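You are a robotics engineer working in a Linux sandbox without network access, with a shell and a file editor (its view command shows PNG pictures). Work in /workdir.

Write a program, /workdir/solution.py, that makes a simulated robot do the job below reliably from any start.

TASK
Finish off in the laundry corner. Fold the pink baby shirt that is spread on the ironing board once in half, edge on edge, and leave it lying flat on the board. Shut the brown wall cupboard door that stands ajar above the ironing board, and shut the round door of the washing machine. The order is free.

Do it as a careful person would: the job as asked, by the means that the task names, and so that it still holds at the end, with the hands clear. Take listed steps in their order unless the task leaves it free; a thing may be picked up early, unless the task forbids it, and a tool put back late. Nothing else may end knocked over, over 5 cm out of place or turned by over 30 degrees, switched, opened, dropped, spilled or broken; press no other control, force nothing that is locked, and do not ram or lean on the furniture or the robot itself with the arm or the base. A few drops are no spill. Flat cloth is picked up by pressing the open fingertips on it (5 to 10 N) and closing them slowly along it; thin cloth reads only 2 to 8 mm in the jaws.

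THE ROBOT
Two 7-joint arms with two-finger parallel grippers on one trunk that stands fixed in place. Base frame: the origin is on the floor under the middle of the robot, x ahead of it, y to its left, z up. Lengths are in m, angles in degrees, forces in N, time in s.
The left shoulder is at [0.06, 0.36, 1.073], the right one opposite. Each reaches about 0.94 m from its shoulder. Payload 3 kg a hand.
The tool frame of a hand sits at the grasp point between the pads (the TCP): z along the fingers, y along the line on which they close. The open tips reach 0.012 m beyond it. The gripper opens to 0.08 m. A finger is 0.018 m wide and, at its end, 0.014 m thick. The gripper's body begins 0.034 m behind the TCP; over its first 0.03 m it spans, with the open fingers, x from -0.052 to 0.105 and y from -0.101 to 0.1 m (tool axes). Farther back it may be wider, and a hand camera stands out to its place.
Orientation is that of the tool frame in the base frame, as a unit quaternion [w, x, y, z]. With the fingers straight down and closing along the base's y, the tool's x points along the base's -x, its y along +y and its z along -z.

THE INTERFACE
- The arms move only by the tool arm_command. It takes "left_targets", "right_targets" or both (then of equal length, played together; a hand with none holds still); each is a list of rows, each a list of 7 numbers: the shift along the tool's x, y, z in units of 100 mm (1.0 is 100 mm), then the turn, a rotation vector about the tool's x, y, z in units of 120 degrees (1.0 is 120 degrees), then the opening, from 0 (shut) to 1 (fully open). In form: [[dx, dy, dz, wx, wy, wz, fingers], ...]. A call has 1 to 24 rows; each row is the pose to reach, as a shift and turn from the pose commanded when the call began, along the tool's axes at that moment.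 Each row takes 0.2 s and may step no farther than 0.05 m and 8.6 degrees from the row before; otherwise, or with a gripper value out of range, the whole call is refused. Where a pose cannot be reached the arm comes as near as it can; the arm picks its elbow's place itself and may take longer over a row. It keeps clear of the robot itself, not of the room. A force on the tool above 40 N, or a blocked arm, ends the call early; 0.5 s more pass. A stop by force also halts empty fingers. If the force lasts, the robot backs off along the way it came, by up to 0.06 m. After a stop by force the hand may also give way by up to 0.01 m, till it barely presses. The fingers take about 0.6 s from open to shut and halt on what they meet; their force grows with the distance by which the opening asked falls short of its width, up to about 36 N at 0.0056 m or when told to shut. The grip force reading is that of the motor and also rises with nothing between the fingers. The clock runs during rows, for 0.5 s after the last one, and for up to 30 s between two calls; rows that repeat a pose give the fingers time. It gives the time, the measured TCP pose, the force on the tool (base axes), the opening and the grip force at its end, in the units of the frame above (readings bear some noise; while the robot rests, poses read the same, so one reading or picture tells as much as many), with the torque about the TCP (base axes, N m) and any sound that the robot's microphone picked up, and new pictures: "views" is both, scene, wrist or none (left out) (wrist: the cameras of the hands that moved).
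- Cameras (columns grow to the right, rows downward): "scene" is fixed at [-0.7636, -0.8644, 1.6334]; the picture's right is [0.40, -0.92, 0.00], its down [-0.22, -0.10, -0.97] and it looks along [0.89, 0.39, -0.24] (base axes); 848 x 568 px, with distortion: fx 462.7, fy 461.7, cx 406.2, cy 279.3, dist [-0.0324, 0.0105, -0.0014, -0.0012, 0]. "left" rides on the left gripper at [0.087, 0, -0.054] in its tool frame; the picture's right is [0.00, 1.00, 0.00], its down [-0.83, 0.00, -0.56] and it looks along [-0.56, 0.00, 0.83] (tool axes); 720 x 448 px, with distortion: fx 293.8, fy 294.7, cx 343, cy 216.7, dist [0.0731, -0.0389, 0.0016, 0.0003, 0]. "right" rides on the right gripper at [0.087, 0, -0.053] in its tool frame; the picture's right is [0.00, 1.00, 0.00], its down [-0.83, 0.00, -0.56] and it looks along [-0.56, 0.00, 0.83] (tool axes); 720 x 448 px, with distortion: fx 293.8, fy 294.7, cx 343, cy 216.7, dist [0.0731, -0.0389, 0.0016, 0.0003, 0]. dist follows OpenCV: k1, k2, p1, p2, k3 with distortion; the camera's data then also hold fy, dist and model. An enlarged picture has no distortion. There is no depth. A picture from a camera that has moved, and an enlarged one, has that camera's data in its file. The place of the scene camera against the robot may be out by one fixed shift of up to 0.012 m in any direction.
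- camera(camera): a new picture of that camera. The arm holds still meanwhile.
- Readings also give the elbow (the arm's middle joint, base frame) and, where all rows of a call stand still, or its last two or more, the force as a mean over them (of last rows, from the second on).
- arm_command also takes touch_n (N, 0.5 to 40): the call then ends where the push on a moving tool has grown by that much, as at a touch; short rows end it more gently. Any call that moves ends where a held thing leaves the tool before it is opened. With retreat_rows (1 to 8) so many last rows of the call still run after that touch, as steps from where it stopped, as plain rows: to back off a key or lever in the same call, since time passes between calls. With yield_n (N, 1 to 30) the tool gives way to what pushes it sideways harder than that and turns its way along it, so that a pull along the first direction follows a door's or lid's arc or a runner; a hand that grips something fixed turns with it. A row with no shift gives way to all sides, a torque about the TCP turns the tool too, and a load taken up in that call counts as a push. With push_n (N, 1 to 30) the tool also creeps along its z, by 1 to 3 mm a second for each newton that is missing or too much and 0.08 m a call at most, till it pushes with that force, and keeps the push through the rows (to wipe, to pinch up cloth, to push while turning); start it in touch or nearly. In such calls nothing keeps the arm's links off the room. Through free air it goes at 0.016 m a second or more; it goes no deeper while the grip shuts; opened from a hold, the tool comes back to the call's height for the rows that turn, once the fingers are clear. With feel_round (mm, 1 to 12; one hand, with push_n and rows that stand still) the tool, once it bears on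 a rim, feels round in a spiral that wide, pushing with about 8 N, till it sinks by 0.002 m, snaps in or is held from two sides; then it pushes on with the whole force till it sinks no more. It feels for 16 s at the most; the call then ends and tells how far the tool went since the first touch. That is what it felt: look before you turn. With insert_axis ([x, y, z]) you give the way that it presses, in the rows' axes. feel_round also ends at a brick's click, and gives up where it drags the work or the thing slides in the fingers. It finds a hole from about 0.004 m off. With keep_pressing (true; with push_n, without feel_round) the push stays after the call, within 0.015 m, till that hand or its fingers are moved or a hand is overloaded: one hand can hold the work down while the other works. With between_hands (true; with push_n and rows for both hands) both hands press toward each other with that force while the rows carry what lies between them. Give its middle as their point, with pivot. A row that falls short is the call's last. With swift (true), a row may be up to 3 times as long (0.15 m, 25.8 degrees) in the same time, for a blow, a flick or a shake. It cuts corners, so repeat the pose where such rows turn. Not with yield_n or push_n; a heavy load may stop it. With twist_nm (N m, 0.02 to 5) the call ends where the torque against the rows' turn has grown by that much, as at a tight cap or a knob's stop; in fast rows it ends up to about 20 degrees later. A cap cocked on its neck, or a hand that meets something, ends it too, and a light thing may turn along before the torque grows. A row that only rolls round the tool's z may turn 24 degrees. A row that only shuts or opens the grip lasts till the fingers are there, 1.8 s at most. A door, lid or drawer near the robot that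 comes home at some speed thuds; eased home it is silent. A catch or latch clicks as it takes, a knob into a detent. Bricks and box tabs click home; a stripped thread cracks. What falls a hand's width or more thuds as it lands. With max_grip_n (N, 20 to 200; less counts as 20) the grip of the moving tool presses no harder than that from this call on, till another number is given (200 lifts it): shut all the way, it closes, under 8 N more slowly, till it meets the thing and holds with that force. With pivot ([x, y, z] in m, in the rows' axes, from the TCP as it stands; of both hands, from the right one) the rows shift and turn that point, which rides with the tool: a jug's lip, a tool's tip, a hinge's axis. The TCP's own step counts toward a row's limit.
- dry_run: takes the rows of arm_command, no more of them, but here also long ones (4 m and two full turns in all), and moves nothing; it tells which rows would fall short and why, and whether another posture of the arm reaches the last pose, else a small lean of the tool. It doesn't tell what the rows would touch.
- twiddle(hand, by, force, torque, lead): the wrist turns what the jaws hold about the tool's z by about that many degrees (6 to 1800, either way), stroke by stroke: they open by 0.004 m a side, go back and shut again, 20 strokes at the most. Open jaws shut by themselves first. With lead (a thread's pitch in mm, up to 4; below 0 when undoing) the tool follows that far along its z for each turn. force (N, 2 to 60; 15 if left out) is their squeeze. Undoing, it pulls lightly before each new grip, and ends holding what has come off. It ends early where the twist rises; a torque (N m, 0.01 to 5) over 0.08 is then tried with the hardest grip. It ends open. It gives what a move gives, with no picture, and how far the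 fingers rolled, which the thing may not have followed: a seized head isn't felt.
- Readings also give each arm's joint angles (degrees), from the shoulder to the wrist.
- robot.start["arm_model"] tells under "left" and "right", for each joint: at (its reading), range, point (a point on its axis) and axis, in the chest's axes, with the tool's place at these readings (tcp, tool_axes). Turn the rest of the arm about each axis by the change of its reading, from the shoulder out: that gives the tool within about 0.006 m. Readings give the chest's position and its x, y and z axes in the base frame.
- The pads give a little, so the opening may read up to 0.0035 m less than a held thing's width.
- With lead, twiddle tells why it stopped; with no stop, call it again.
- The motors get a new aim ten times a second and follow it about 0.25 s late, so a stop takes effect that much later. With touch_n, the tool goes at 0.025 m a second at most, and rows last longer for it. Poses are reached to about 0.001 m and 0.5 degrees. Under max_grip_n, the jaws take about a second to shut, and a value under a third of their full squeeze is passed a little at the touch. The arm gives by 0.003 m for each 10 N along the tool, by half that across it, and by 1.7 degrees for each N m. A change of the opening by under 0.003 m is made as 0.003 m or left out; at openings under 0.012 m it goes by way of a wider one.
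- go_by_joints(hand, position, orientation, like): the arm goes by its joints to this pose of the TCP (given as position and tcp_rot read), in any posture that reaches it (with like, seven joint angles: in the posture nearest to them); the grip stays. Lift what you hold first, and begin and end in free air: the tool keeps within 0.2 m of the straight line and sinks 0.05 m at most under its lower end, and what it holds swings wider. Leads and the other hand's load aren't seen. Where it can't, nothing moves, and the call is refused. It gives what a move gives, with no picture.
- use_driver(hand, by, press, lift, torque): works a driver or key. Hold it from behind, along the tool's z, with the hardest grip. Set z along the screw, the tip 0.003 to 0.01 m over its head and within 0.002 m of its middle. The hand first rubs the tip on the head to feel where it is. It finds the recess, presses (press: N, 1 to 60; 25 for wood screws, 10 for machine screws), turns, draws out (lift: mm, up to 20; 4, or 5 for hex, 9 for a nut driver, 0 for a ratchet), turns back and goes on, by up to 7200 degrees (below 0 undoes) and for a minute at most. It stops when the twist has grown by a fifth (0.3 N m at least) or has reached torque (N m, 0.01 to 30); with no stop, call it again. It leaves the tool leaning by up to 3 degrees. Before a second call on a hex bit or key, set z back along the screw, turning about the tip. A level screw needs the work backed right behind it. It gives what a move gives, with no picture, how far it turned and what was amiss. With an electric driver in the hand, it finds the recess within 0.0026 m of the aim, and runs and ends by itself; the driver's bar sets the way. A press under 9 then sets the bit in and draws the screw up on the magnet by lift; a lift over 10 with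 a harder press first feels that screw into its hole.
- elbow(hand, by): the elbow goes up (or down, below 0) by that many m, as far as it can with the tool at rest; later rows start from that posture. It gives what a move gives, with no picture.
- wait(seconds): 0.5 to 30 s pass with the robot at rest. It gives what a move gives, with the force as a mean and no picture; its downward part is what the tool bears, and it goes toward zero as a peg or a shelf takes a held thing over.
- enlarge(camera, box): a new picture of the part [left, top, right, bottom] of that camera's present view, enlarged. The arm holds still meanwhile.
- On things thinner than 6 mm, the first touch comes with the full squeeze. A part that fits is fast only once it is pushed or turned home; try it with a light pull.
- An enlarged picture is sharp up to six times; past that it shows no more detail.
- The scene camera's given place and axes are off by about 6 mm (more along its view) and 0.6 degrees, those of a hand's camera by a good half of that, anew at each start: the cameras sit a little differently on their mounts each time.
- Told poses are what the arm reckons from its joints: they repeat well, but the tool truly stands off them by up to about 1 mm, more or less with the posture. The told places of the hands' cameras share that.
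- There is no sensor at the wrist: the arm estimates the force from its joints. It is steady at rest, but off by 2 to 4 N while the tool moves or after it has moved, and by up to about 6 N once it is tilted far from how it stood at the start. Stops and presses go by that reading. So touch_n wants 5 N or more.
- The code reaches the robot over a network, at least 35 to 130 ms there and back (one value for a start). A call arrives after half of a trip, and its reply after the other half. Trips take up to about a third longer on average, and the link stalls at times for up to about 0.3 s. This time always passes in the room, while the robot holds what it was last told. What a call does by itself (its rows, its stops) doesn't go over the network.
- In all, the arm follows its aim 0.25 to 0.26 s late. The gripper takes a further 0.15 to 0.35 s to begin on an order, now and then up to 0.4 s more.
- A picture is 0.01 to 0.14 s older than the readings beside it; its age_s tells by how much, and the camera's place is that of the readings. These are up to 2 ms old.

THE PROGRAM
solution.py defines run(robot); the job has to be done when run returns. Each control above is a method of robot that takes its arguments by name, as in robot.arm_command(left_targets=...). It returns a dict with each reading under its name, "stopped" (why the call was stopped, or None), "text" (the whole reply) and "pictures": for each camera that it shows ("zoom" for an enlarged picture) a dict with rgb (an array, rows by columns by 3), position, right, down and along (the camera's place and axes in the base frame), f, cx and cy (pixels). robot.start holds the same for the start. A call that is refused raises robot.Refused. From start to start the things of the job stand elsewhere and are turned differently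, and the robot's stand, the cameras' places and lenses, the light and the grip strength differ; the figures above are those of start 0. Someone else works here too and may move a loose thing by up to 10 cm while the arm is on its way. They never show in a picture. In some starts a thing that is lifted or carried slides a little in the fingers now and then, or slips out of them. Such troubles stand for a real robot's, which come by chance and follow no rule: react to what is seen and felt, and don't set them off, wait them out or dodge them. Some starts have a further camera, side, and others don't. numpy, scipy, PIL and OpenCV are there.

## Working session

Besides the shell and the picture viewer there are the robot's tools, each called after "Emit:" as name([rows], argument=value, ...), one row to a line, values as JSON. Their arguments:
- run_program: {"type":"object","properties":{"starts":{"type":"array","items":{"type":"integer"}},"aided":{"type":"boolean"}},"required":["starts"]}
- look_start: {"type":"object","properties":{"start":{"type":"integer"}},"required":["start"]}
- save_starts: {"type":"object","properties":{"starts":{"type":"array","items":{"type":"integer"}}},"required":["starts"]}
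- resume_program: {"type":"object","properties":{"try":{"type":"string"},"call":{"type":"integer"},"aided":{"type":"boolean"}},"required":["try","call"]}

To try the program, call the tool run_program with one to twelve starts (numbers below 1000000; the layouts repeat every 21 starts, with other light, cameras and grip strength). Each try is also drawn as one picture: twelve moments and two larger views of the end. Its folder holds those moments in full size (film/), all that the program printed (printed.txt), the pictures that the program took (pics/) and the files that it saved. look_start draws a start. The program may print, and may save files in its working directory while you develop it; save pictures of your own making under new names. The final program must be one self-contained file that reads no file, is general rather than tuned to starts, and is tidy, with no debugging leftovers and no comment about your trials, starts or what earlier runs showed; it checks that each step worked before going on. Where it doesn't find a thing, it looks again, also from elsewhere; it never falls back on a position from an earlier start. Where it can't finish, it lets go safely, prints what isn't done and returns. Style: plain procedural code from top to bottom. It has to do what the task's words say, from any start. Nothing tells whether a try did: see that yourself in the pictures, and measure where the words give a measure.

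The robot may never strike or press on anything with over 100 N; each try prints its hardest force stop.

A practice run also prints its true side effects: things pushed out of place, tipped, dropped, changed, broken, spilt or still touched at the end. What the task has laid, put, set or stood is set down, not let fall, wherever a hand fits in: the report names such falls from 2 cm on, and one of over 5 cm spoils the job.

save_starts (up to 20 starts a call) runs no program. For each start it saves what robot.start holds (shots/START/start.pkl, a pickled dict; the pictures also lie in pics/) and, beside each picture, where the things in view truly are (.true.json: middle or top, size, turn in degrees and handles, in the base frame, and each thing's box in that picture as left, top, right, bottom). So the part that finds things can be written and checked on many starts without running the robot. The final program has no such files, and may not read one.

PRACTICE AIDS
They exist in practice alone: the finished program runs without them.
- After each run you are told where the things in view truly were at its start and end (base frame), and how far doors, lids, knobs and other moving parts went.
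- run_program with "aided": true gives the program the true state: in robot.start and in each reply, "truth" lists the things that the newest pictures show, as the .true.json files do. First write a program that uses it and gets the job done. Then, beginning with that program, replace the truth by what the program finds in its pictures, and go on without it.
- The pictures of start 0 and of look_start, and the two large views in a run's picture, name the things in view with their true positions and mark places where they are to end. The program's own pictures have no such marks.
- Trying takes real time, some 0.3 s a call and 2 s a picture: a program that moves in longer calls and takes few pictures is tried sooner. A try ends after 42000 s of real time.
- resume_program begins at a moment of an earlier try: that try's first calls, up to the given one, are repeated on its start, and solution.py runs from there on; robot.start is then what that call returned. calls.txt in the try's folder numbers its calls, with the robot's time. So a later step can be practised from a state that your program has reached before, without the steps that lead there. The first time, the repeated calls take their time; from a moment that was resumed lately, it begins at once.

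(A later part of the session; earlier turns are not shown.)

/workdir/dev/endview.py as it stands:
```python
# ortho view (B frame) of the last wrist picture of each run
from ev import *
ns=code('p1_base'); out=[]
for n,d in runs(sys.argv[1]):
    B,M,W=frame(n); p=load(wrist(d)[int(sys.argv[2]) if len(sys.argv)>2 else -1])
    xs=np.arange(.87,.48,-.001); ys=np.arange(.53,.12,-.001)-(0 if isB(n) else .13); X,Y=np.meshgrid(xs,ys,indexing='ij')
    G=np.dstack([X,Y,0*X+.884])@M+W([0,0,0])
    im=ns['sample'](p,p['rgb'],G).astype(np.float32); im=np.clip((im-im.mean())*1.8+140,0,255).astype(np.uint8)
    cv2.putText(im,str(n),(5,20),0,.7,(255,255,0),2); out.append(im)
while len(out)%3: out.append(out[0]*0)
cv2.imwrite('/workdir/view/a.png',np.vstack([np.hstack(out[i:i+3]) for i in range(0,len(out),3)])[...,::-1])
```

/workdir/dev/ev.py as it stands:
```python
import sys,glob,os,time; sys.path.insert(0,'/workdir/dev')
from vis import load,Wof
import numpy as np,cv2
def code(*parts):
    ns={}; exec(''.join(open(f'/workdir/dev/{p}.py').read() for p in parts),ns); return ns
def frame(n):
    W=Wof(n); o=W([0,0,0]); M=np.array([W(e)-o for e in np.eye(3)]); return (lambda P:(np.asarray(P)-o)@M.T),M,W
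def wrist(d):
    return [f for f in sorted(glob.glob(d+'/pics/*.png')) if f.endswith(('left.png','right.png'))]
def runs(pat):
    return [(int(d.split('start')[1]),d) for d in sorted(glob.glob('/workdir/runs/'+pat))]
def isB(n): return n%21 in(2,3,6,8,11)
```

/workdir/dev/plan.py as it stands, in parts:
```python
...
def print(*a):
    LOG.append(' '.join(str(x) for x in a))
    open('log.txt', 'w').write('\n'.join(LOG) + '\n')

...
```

```bash
cd /workdir; md5sum solution.py runs/020_start189/solution.py; cat runs/020_start*/printed.txt; python3 - <<'EOF'
import numpy as np
c={189:[[0.297,-0.432],[0.301,-0.433],[0.356,-0.705],[0.345,-0.706]],190:[[0.303,-0.427],[0.3,-0.432],[0.355,-0.705],[0.351,-0.701]],193:[[0.301,-0.429],[0.299,-0.427],[0.348,-0.701],[0.35,-0.702]],194:[[0.306,-0.43],[0.302,-0.437],[0.362,-0.707],[0.356,-0.7]],196:[[0.307,-0.42],[0.3,-0.43],[0.351,-0.706],[0.352,-0.696]],198:[[0.306,-0.425],[0.299,-0.434],[0.353,-0.707],[0.351,-0.702]],199:[[0.302,-0.427],[0.3,-0.431],[0.356,-0.704],[0.352,-0.704]],201:[[0.316,-0.426],[0.305,-0.425],[0.352,-0.702],[0.351,-0.704]],200:[[0.52,0.329],[0.515,0.318],[0.748,0.481],[0.753,0.479]],212:[[0.52,0.328],[0.513,0.322],[0.749,0.491],[0.753,0.48]],213:[[0.519,0.327],[0.515,0.321],[0.748,0.487],[0.752,0.48]],216:[[0.518,0.326],[0.515,0.311],[0.744,0.475],[0.751,0.483]]}
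for n,v in c.items():
    v=np.array(v); print(n,np.round(100*np.linalg.norm(v[[0,2]]-v[[1,3]],axis=1),1),end='; ')
EOF
echo; for n in 201 199 200 212; do echo $n $(ls runs/020_start$n/pics/*.png | wc -l) $(awk '{printf "%.1f%s ", $2-p, ($4=="go_by_joints"?"J":""); p=$2}' runs/020_start$n/calls.txt); done; cd dev; python3 endview.py '020_start*'; python3 -c "
import cv2; a=cv2.imread('/workdir/view/a.png'); cv2.imwrite('/workdir/view/a.png',cv2.resize(a,None,fx=.75,fy=.75,interpolation=cv2.INTER_AREA))"
```

```text
de44c06a494bc28591c5c6aa9e1ae857  solution.py
de44c06a494bc28591c5c6aa9e1ae857  runs/020_start189/solution.py
189 [0.4 1.1]; 190 [0.6 0.6]; 193 [0.3 0.2]; 194 [0.8 0.9]; 196 [1.2 1. ]; 198 [1.1 0.5]; 199 [0.4 0.4]; 201 [1.1 0.2]; 200 [1.2 0.5]; 212 [0.9 1.2]; 213 [0.7 0.8]; 216 [1.5 1.1]; 
201 24 2.0 6.2 1.7 3.8 1.1J 5.8 1.6 4.0 1.1J 5.4 1.6 3.5 4.6 5.4 1.0 5.4 1.3 1.4 3.9 5.6 1.6 5.0 1.0J 10.7 1.6 2.4 1.1J 5.6 5.4 5.2 4.1 0.8 0.8 0.8 0.8 0.9 0.8 0.8 0.8 0.8 0.8 1.2 1.2 4.2 1.0J 4.0 1.7 2.2 1.0J 5.5 1.6 1.8 4.5 1.4 1.0 2.0 2.8 2.2 1.0 2.1 2.8 0.8 2.2 3.0 2.2 2.2 2.5 1.8 3.0 2.4 1.9 2.3 0.8 3.8 3.7 1.6 1.9
199 20 2.0 5.9 1.6 4.5 1.8J 4.5 5.4 0.9 5.4 1.6 1.1 3.8 5.7 1.6 4.5 1.8J 11.0 1.6 2.2 1.0J 5.7 5.4 5.0 2.4 0.7 0.8 0.8 0.8 0.7 0.8 0.8 0.7 0.8 0.8 0.7 0.8 1.2 4.3 4.0 1.6 2.4 0.9J 4.5 1.6 1.8 4.9 1.3 1.0 2.2 2.8 2.9 1.0 2.1 2.8 0.7 3.0 3.7 2.2 2.2 2.5 1.8 3.0 2.5 1.8 2.3 1.0 3.7 3.7 2.5 1.8
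200 22 2.0 5.3 1.6 3.1 4.5 5.4 1.2 5.4 2.5 1.5 3.7 1.2J 4.7 1.6 3.0 18.6 1.6 4.4 1.7J 13.9 1.6 5.4 1.0J 7.7 1.0 5.4 4.0 5.5 2.6 0.8 1.0 0.8 0.8 0.7 0.9 0.7 0.9 0.8 0.8 0.8 0.7 0.9 0.7 1.2 1.4 5.6 1.2 1.0J 7.3 1.6 5.0 1.1J 4.3 1.6 1.4 4.3 1.4 1.0 2.1 2.9 3.0 2.2 0.8 2.2 2.8 2.2 2.2 2.4 2.6 3.0 2.2 1.9 2.4 1.6 3.1 3.6 1.6 1.5
212 21 2.0 5.0 1.6 3.8 4.6 5.6 1.3 6.0 1.8 1.2 3.7 1.2J 4.7 1.5 3.0 17.9 1.5 3.6 1.0J 14.0 1.6 5.0 0.9J 7.5 5.3 5.2 2.5 0.7 0.8 0.7 0.8 0.7 0.8 0.7 0.8 0.9 1.1 5.4 0.8 7.2 1.5 5.0 0.9J 4.5 1.6 2.1 4.2 2.1 1.0 1.6 2.8 3.0 2.1 0.9 2.0 2.8 2.1 2.9 7.1 2.4 2.9 2.4 2.5 2.3 1.5 3.1 4.2 1.6 1.5
```

View /workdir/view/a.png

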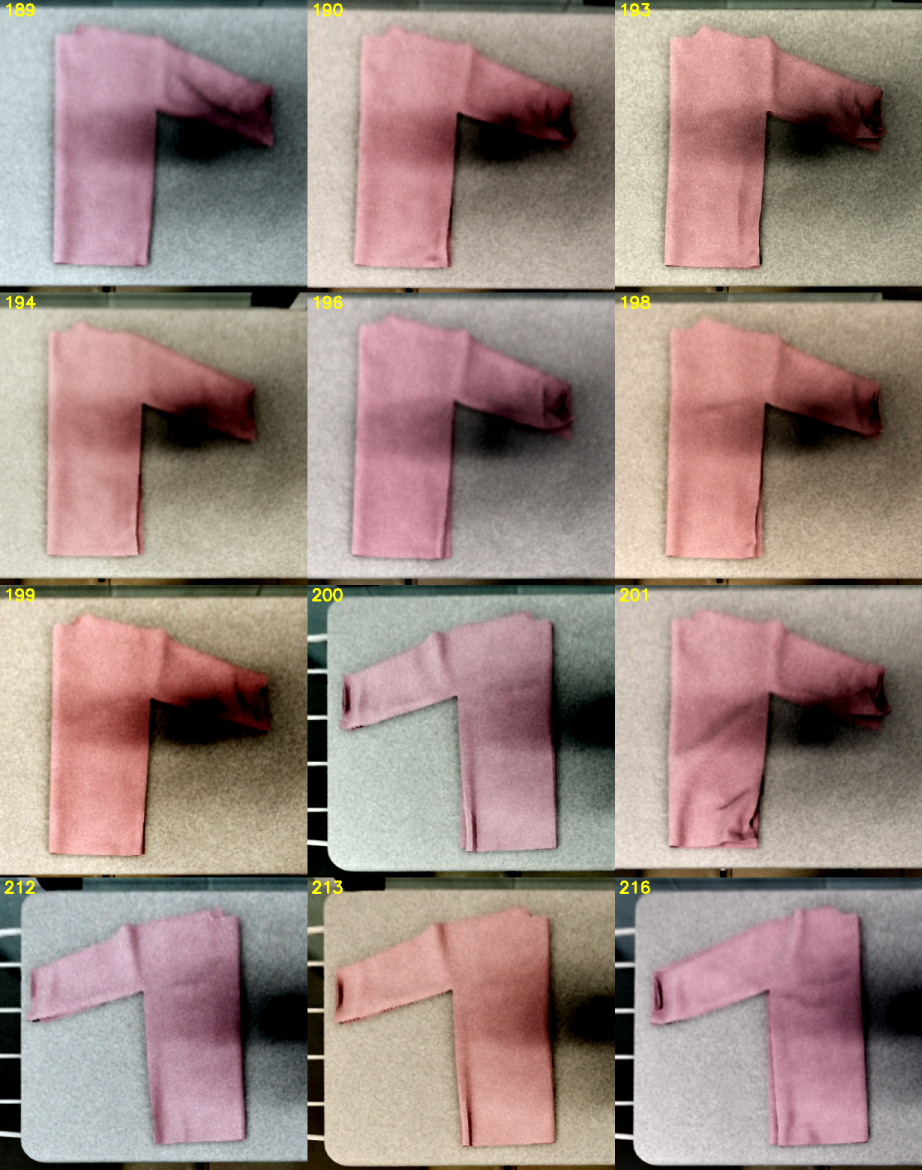

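```bash
cd /workdir; md5sum solution.py dev/solution_020.py; wc -l solution.py; ls runs | tail -5; ls runs/020 | head -30
```

```text
de44c06a494bc28591c5c6aa9e1ae857  solution.py
de44c06a494bc28591c5c6aa9e1ae857  dev/solution_020.py
946 solution.py
020_start200
020_start201
020_start212
020_start213
020_start216ls: cannot access 'runs/020': No such file or directory
```

```bash
cd /workdir; sed -n 1,420p solution.py
```

```text
"""Shuts the wall cupboard and the washing machine, then folds the baby shirt in half."""
import itertools

import cv2
import numpy as np
from scipy.spatial import cKDTree
from scipy.spatial.transform import Rotation

HANDS = ('left', 'right')
UP = np.array([0.0, 0.0, 1.0])
POINTING = np.array([[0.0, 0.0, 1.0], [0.0, 1.0, 0.0], [-1.0, 0.0, 0.0]])  # fingers along x, camera below them
JAWS = 0.08  # widest opening
TIP = 0.012  # the fingertips reach this far beyond the TCP

NOW = {}  # latest readings
GRIP = {}  # opening asked of each hand, in m
ARM = {}  # joint model of each arm
MOUNT = {}  # each hand camera's place and axes in its tool frame
HOME = {}  # pose in which each hand waits
ROOM = {}  # obstacles by name: (centre, axes, half sizes)


# ---------------------------------------------------------------- geometry

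def unit(v):
    return v / np.linalg.norm(v, axis=-1, keepdims=True)


def turned(axis, degrees):
    return Rotation.from_rotvec(unit(np.asarray(axis, float)) * np.radians(degrees)).as_matrix()


def level_axes(ahead):
    """Columns: the level part of `ahead`, its left, up."""
    ahead = unit(np.array([ahead[0], ahead[1], 0.0]))
    return np.column_stack([ahead, np.cross(UP, ahead), UP])


def box(origin, axes, low, high):
    low, high = np.array(low, float), np.array(high, float)
    return origin + axes @ (low + high) / 2, axes, np.abs(high - low) / 2


def blend(a, b, share):
    """The pose that lies `share` of the way from pose a to pose b."""
    twist = Rotation.from_matrix(np.swapaxes(a[1], -1, -2) @ b[1]).as_rotvec()
    return a[0] + share * (b[0] - a[0]), a[1] @ Rotation.from_rotvec(share * twist).as_matrix()


def steps_between(a, b, step, turn):
    twist = Rotation.from_matrix(np.swapaxes(a[1], -1, -2) @ b[1]).magnitude()
    return int(max(np.max(np.linalg.norm(b[0] - a[0], axis=-1)) / step, np.degrees(np.max(twist)) / turn)) + 1


# ---------------------------------------------------------------- moving

def pose(hand):
    return np.array(NOW[hand + '_position']), Rotation.from_quat(np.roll(NOW[hand + '_tcp_rot'], -1)).as_matrix()


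def shifted(place, by):
    return place[0] + by, place[1]


def command(robot, tracks, openings=None, **options):
    """One call: each hand gets one pose a row, and one opening a row if `openings` is given."""
    for hand, track in tracks.items():
        p0, r0 = pose(hand)
        widths = [GRIP[hand]] * len(track) if openings is None else openings
        options[hand + '_targets'] = [
            [*(r0.T @ (p - p0) / 0.1), *Rotation.from_matrix(r0.T @ r).as_rotvec(degrees=True) / 120, width / JAWS]
            for (p, r), width in zip(track, widths)]
        GRIP[hand] = widths[-1]
    reply = robot.arm_command(**options)
    NOW.update(reply)
    return reply


def move(robot, ways, step=0.048, views=None, **options):
    """Takes the hands, in step with each other, through their poses. Only a guarded move may be stopped."""
    tracks = {hand: [pose(hand)] for hand in ways}
    for leg in zip(*ways.values()):
        begin = [track[-1] for track in tracks.values()]
        count = max(steps_between(a, b, step, 8.3) for a, b in zip(begin, leg))
        for track, a, b in zip(tracks.values(), begin, leg):
            track += [blend(a, b, (i + 1) / count) for i in range(count)]
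    if views:  # the arm has to be at rest for a picture to match its pose
        tracks = {hand: track + track[-1:] * 3 for hand, track in tracks.items()}
    rows = len(next(iter(tracks.values())))
    heard = ''
    for first in range(1, rows, 24):
        last = {'views': views} if views and first + 24 >= rows else {}
        reply = command(robot, {hand: track[first:first + 24] for hand, track in tracks.items()}, **options, **last)
        heard += reply['text']
        if reply['stopped'] and 'touch_n' in options:
            break
        if reply['stopped']:
            raise RuntimeError('a move was stopped: ' + reply['stopped'])
    return dict(reply, text=heard)


# ---------------------------------------------------------------- planning

# The arm as a chain of balls: column, shoulder, upper arm, elbow, forearm, wrist; then the hand (tool frame).
HAND_BALLS = np.array([(0, 0, -0.25, 0.052), (0, 0, -0.19, 0.052), (0, 0, -0.13, 0.05), (0, -0.068, -0.068, 0.036),
                       (0, 0, -0.068, 0.036), (0, 0.068, -0.068, 0.036), (-0.03, 0, -0.056, 0.022),
                       (0.085, 0, -0.058, 0.024)])
RADII = np.r_[[0.085] * 3, [0.065] * 3, [0.07] * 3, [0.065] * 2, [0.065] * 4, [0.055] * 3, HAND_BALLS[:, 3]]


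def kinematics(hand, angles):
    """Tool pose, joint points and joint axes for each row of joint angles."""
    arm = ARM[hand]
    turn, shift = np.tile(np.eye(3), (len(angles), 1, 1)), np.zeros((len(angles), 3))
    points, axes = [], []
    for point, axis, angle in zip(arm['point'], arm['axis'], np.radians(angles - arm['at']).T):
        points.append(turn @ point + shift)
        axes.append(turn @ axis)
        turn = turn @ Rotation.from_rotvec(angle[:, None] * axis).as_matrix()
        shift = points[-1] - turn @ point
    return turn @ arm['tcp'] + shift, turn @ arm['tool_axes'], np.stack(points, 1), np.stack(axes, 1)


def follow(hand, place, angles):
    """Joint angles near the given ones that reach the poses, and by how much they miss them."""
    for _ in range(4):
        p, r, points, axes = kinematics(hand, angles)
        miss = np.hstack([place[0] - p, 0.3 * Rotation.from_matrix(place[1] @ r.transpose(0, 2, 1)).as_rotvec()])
        jacobian = np.concatenate([np.cross(axes, p[:, None] - points), 0.3 * axes], 2)
        damped = jacobian.transpose(0, 2, 1) @ jacobian + 4e-4 * np.eye(6)
        change = np.degrees(jacobian @ np.linalg.solve(damped, miss[..., None]))[..., 0]
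        change /= np.maximum(1, np.abs(change).max(1, keepdims=True) / 20)
        angles = np.clip(angles + change, *ARM[hand]['range'].T)
    return angles, np.linalg.norm(miss, axis=1)


def balls(hand, angles):
    p, r, points, axes = kinematics(hand, angles)
    shoulder, elbow, wrist = points[:, 1], points[:, 3], points[:, 4]
    forearm = axes[:, 4] * np.sign(np.sum(axes[:, 4] * (wrist - elbow), 1))[:, None]
    chain = [shoulder - UP * d for d in (0.3, 0.2, 0.1)] + [shoulder + d * axes[:, 1] for d in (-0.07, 0, 0.07)]
    chain += [shoulder + k * (points[:, 2] - shoulder) for k in (0.3, 0.6, 0.9)]
    chain += [elbow + d * axes[:, 3] for d in (-0.06, 0.06)] + [wrist - d * forearm for d in (0.3, 0.22, 0.14, 0.07)]
    chain += [wrist + d * axes[:, 5] for d in (-0.06, 0, 0.06)] + [p + r @ ball[:3] for ball in HAND_BALLS]
    return np.stack(chain, 1)


def least_gap(a, a_radii, b, b_radii):
    return (np.linalg.norm(a[:, :, None] - b[:, None], axis=-1) - a_radii[:, None] - b_radii).min((1, 2))


def clearance(hand, angles, chain, obstacles):
    """Room that an arm has to the obstacles, to its own column and to the ends of its joints."""
    gap = np.ones(chain.shape[:2])
    for centre, axes, half in obstacles:
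        out = np.abs((chain - centre) @ axes) - half
        gap = np.minimum(gap, np.linalg.norm(np.maximum(out, 0), axis=-1) + np.minimum(out.max(-1), 0) - RADII)
    gap[:, -len(HAND_BALLS):] += 0.03  # the hand's place is known exactly and it works close to things
    low, high = ARM[hand]['range'].T
    slack = np.minimum(np.minimum(angles - low, high - angles).min(1), angles[:, 3] - 32)
    own = least_gap(chain[:, 15:], RADII[15:], chain[:, :8], RADII[:8])
    return np.minimum.reduce([gap[:, 6:].min(1), own, 0.004 * slack])


def rehearse(plans, ignore=None):
    """Least clearance, in m, along each plan: {hand: poses}. All name the same hands and are equally long."""
    obstacles = [shape for name, shape in ROOM.items() if name != ignore]
    angles = {hand: np.tile(NOW[hand + '_joint angles'], (len(plans), 1)) for hand in HANDS}
    chains = {hand: balls(hand, angles[hand]) for hand in HANDS}
    begin = {hand: kinematics(hand, angles[hand])[:2] for hand in plans[0]}
    least = np.ones(len(plans))
    for leg in range(len(next(iter(plans[0].values())))):
        end = {hand: [np.array([plan[hand][leg][i] for plan in plans]) for i in (0, 1)] for hand in begin}
        count = max(steps_between(begin[hand], end[hand], 0.06, 14) for hand in begin)
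        for i in range(count):
            for hand in begin:
                angles[hand], miss = follow(hand, blend(begin[hand], end[hand], (i + 1) / count), angles[hand])
                chains[hand] = balls(hand, angles[hand])
                least = np.minimum.reduce([least, clearance(hand, angles[hand], chains[hand], obstacles),
                                           np.where(miss < 0.004, 1, -miss)])
            least = np.minimum(least, least_gap(chains['left'], RADII, chains['right'], RADII))
        begin = end
    return least


def halfway(hand, place):
    """A pose between the hand's waiting pose and `place` that keeps its distance from the shoulder."""
    shoulder = ARM[hand]['point'][1]
    p, r = blend(HOME[hand], place, 0.5)
    out = [(point - shoulder) * (1, 1, 0) for point in (HOME[hand][0], place[0], p)]
    reach = (np.linalg.norm(out[0]) + np.linalg.norm(out[1])) / 2
    return p - out[2] + reach * unit(unit(out[0]) + unit(out[1])), r


def outing(hand, places):
    """The way from the waiting pose through `places` and back."""
    return [halfway(hand, places[0]), *places, halfway(hand, places[-1]), HOME[hand]]


def restore_posture(robot, hand):
    """Gives an arm at its waiting pose its first posture again, so that its joints don't creep toward their ends."""
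    angles = ARM[hand]['waiting angles']
    if np.abs(angles - NOW[hand + '_joint angles']).max() > 5:
        p, r = HOME[hand]
        try:
            NOW.update(robot.go_by_joints(hand=hand, position=p.tolist(), like=angles.tolist(),
                                          orientation=np.roll(Rotation.from_matrix(r).as_quat(), 1).tolist()))
        except robot.Refused as trouble:
            print('The arm keeps its posture:', trouble)


def go_home(robot, hand, way):
    """Follows a way that ends at the waiting pose."""
    move(robot, {hand: way})
    restore_posture(robot, hand)


def set_up(start):
    NOW.update(start)
    chest = np.array(start['chest position'])
    for hand in HANDS:
        arm = {key: np.array(start['arm_model'][hand][key], float)
               for key in ('point', 'axis', 'at', 'range', 'tcp', 'tool_axes')}
        ARM[hand] = dict(arm, point=arm['point'] + chest, tcp=arm['tcp'] + chest, axis=unit(arm['axis']),
                         tool_axes=Rotation.from_matrix(arm['tool_axes'].T).as_matrix())
        picture = start['pictures'][hand]
        p, r = pose(hand)
        axes = r.T @ np.column_stack([picture['right'], picture['down'], picture['along']])
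        MOUNT[hand] = r.T @ (picture['position'] - p), Rotation.from_matrix(axes).as_matrix()
        GRIP[hand] = JAWS
        HOME[hand] = p - 0.17 * UP, r  # brings the wrists down to the elbows' height
    ROOM['own plate'] = box(chest, np.eye(3), (-0.2, -0.5, -0.41), (0.15, 0.5, -0.33))
    ROOM['own mast'] = box(chest, np.eye(3), (-0.22, -0.06, -0.35), (-0.08, 0.06, 0.55))
    # Until it is found, the furniture may be anywhere below the hands or above the elbows.
    ROOM['board'] = box(chest, np.eye(3), (0.2, -2, -1), (2, 2, -0.1))
    ROOM['cupboard'] = box(chest, np.eye(3), (0.2, -2, 0.43), (2, 2, 1.5))


# ---------------------------------------------------------------- looking

def aim(hand, eye, target, roll):
    """Tool pose that puts the camera at `eye` with `target` in the part of the picture that the fingers leave free."""
    along = unit(target - eye)
    right = turned(along, roll) @ unit(np.cross(UP, along))
    along = turned(right, -3) @ along
    offset, axes = MOUNT[hand]
    r = np.column_stack([right, np.cross(along, right), along]) @ axes.T
    return eye - r @ offset, r


def look(robot, eye, target):
    """Two pictures of `target`, taken side by side from as near to `eye` as a hand gets. Empty where none does."""
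    offsets = np.array(list(itertools.product((-0.2, -0.1, 0, 0.1, 0.2), (-0.2, -0.1, 0, 0.1, 0.2), (-0.08, 0, 0.08))))
    options = list(itertools.product(eye + offsets, (0, -25, 25)))
    best = None
    for hand, other in (HANDS, HANDS[::-1]):
        in_the_way = balls(other, np.array([NOW[other + '_joint angles']]))
        places = [aim(hand, near, target, roll) for near, roll in options]
        plans = [{hand: outing(hand, [shifted(place, side * place[1][:, 1]) for side in (-0.035, 0.035)])}
                 for place in places]
        sights = np.array([np.linspace(near, target, 10) for near, _ in options])
        room = np.minimum(rehearse(plans), least_gap(sights, np.linspace(0, 0.1, 10), in_the_way, RADII))
        cost = [np.linalg.norm(near - eye) + 0.002 * abs(roll) for near, roll in options] - 3 * np.minimum(room, 0.06)
        cost[room < 0.025] = np.inf
        if np.isfinite(cost.min()) and (best is None or cost.min() < best[0]):
            best = cost.min(), hand, plans[cost.argmin()][hand]
    if best is None:
        return []
    _, hand, way = best
    GRIP[hand] = JAWS
    pictures = [move(robot, {hand: part}, views='wrist')['pictures'][hand] for part in (way[:2], way[2:3])]
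    go_home(robot, hand, way[3:])
    return pictures


def pixels(picture, points):
    """Columns and rows at which the points show; far outside the picture for those out of view."""
    away = points - picture['position']
    depth = np.maximum(away @ picture['along'], 1e-3)
    x, y = away @ picture['right'] / depth, away @ picture['down'] / depth
    k1, k2, p1, p2, k3 = picture['dist']
    r2 = x * x + y * y
    radial = 1 + r2 * (k1 + r2 * (k2 + r2 * k3))
    column = picture['cx'] + picture['f'] * (x * radial + 2 * p1 * x * y + p2 * (r2 + 2 * x * x))
    row = picture['cy'] + picture['fy'] * (y * radial + p1 * (r2 + 2 * y * y) + 2 * p2 * x * y)
    return [np.where(r2 < 2.2, value, -99).astype(np.float32) for value in (column, row)]


def sample(picture, image, points, outside=0):
    """Values of `image`, which is laid out like the picture, at a two-dimensional array of points."""
    return cv2.remap(image, *pixels(picture, points), cv2.INTER_LINEAR, borderValue=outside)


# ---------------------------------------------------------------- finding the shirt

def chroma(rgb):
    """Logarithms of red over green and of blue over green, with the cameras' flattening of bright tones undone."""
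    rgb = rgb.astype(np.float32)
    logs = np.log((rgb + 6) / (280 - rgb))
    return logs[..., 0] - logs[..., 1], logs[..., 2] - logs[..., 1]


def largest_patch(mask):
    mask = cv2.morphologyEx(mask.astype(np.uint8), cv2.MORPH_OPEN, np.ones((3, 3)))
    count, labels, stats, _ = cv2.connectedComponentsWithStats(mask)
    return labels == 1 + np.argmax(stats[1:, cv2.CC_STAT_AREA]) if count > 1 else mask > 0


def pinkness(picture):
    """High on pale pink, about 0 on grey, whatever the colour cast."""
    red, blue = chroma(cv2.GaussianBlur(picture['rgb'].astype(np.float32), (0, 0), 1.2))
    pink, warm = red + blue - np.percentile(red + blue, 35), red - blue - np.median(red - blue)
    return np.where((pink < 1.5) & (warm > -0.4) & (warm < 0.9), pink, 0).astype(np.float32)


def pink_patch(picture):
    """1 on the largest pink patch, else 0. Its edge is set halfway to the colour of what it lies on."""
    pink = pinkness(picture)
    patch = largest_patch(pink > 0.33)
    around = cv2.dilate(patch.astype(np.uint8), np.ones((21, 21))) > patch
    if around.any():
        patch = largest_patch(pink > (np.median(pink[patch]) + np.median(pink[around])) / 2)
    return patch.astype(np.float32)


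def find_cloth(pictures):
    """Points, 2 mm apart, of the pink cloth that two pictures show. It lies at the height at which they agree."""
    patches = [pink_patch(picture) for picture in pictures]
    if len(patches) < 2 or min(patch.sum() for patch in patches) < 3000:
        return None
    first = pictures[0]
    row, column = np.mean(np.nonzero(patches[0]), axis=1)
    ray = first['along'] + ((column - first['cx']) * first['right'] + (row - first['cy']) * first['down']) / first['f']

    def from_above(height, cell):
        span = np.arange(-0.42, 0.42, cell)
        grid = np.dstack([*np.meshgrid(span, span), np.zeros((len(span), len(span)))])
        grid += first['position'] + ray * (height - first['position'][2]) / ray[2]
        return grid, np.array([sample(picture, patch, grid, np.nan) for picture, patch in zip(pictures, patches)])

    def agreement(height):
        maps = from_above(height, 0.005)[1]
        return np.nansum(maps.min(0)) / (np.nansum(maps.max(0)) + 1)

    height = max(np.arange(0.6, 1.05, 0.02), key=agreement)
    height = max(height + np.arange(-0.02, 0.02, 0.002), key=agreement)
    if agreement(height) < 0.85:
        return None
    grid, maps = from_above(height, 0.002)
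    return grid[np.nansum(maps - 0.5, axis=0) > 0]


def shirt_shape(cloth):
    """The shirt's frame (origin in the middle of the hem, x toward the neck) and its points in that frame."""
    middle, some = cloth.mean(0), cloth[::41]
    tree = cKDTree(cloth)

    def asymmetry(line):
        across = turned(UP, line[0])[:, 1]
        mirrored = some - 2 * np.outer((some - middle) @ across - line[1], across)
        return np.minimum(tree.query(mirrored, distance_upper_bound=0.02)[0], 0.02).mean()

    angle, offset = min(itertools.product(range(0, 180, 4), (-0.02, 0, 0.02)), key=asymmetry)
    for by_angle, by_offset in ((2, 0.008), (0.7, 0.003), (0.25, 0.001)):
        near = itertools.product(angle + by_angle * np.arange(-2, 3), offset + by_offset * np.arange(-2, 3))
        angle, offset = min(near, key=asymmetry)
    axes = turned(UP, angle)
    origin = middle + offset * axes[:, 1]
    x, y, _ = ((cloth - origin) @ axes).T
    if np.average(x, weights=y * y) < 0:  # the sleeves are at the neck's end
        axes, x = turned(UP, angle + 180), -x
    origin = origin + (np.percentile(x, 1) - 0.002) * axes[:, 0]
    return {'origin': origin, 'axes': axes, 'points': (cloth - origin) @ axes, 'asymmetry': asymmetry((angle, offset))}


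# ---------------------------------------------------------------- finding the cupboard door

def depth_points(first, second):
    """Places and colours of what two pictures taken side by side both show."""
    base = np.linalg.norm(second['position'] - first['position'])
    right = (second['position'] - first['position']) / base
    down = unit(np.cross(first['along'], right))
    column, row = np.meshgrid(np.arange(-436, 340), np.arange(-220, 220))
    rays = np.cross(right, down) + (column[..., None] * right + row[..., None] * down) / first['f']
    images = [sample(picture, picture['rgb'], picture['position'] + rays) for picture in (first, second)]
    matcher = cv2.StereoSGBM_create(0, 96, 7, P1=1200, P2=4700, disp12MaxDiff=1, uniquenessRatio=15,
                                    speckleWindowSize=200, speckleRange=1)
    disparity = matcher.compute(*images) / 16
    found = disparity > 10
    return first['position'] + rays[found] * (first['f'] * base / disparity[found])[:, None], images[0][found]


def longest_line(points):
    """A point and the direction of the level line along which upright faces stretch farthest, seen from above."""
    cubes = np.unique(np.floor(points / (0.01, 0.01, 0.02)), axis=0)
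    cells, heights = np.unique(cubes[:, :2], axis=0, return_counts=True)
    cells, weights = (cells + 0.5) * 0.01, np.minimum(heights, 6)
    best = 0, None, None
    for angle in np.radians(np.arange(180)):
        normal = np.array([np.cos(angle), np.sin(angle)])
        offsets = cells @ normal
        votes = np.convolve(np.bincount(((offsets - offsets.min()) / 0.005).astype(int), weights), np.ones(3))
        if votes.max() > best[0]:
            best = votes.max(), normal, offsets.min() + 0.005 * (votes.argmax() - 0.5)
    _, normal, offset = best
    for _ in range(3):
        on = np.abs(points[:, :2] @ normal - offset) < 0.012
        middle = points[on].mean(0)
        normal = np.linalg.eigh(np.cov(points[on, :2].T))[1][:, 0]
        offset = middle[:2] @ normal
    return middle, np.array([*normal, 0.0]), points[on]


def find_cupboard(pictures, above):
    """The front of the brown cupboards higher than `above`, and the door that stands out of it (angle 0 if none)."""
    if not pictures:
        return None
    points, colours = depth_points(*pictures)
    red, blue = chroma(colours)
    eye = pictures[0]['position']
```

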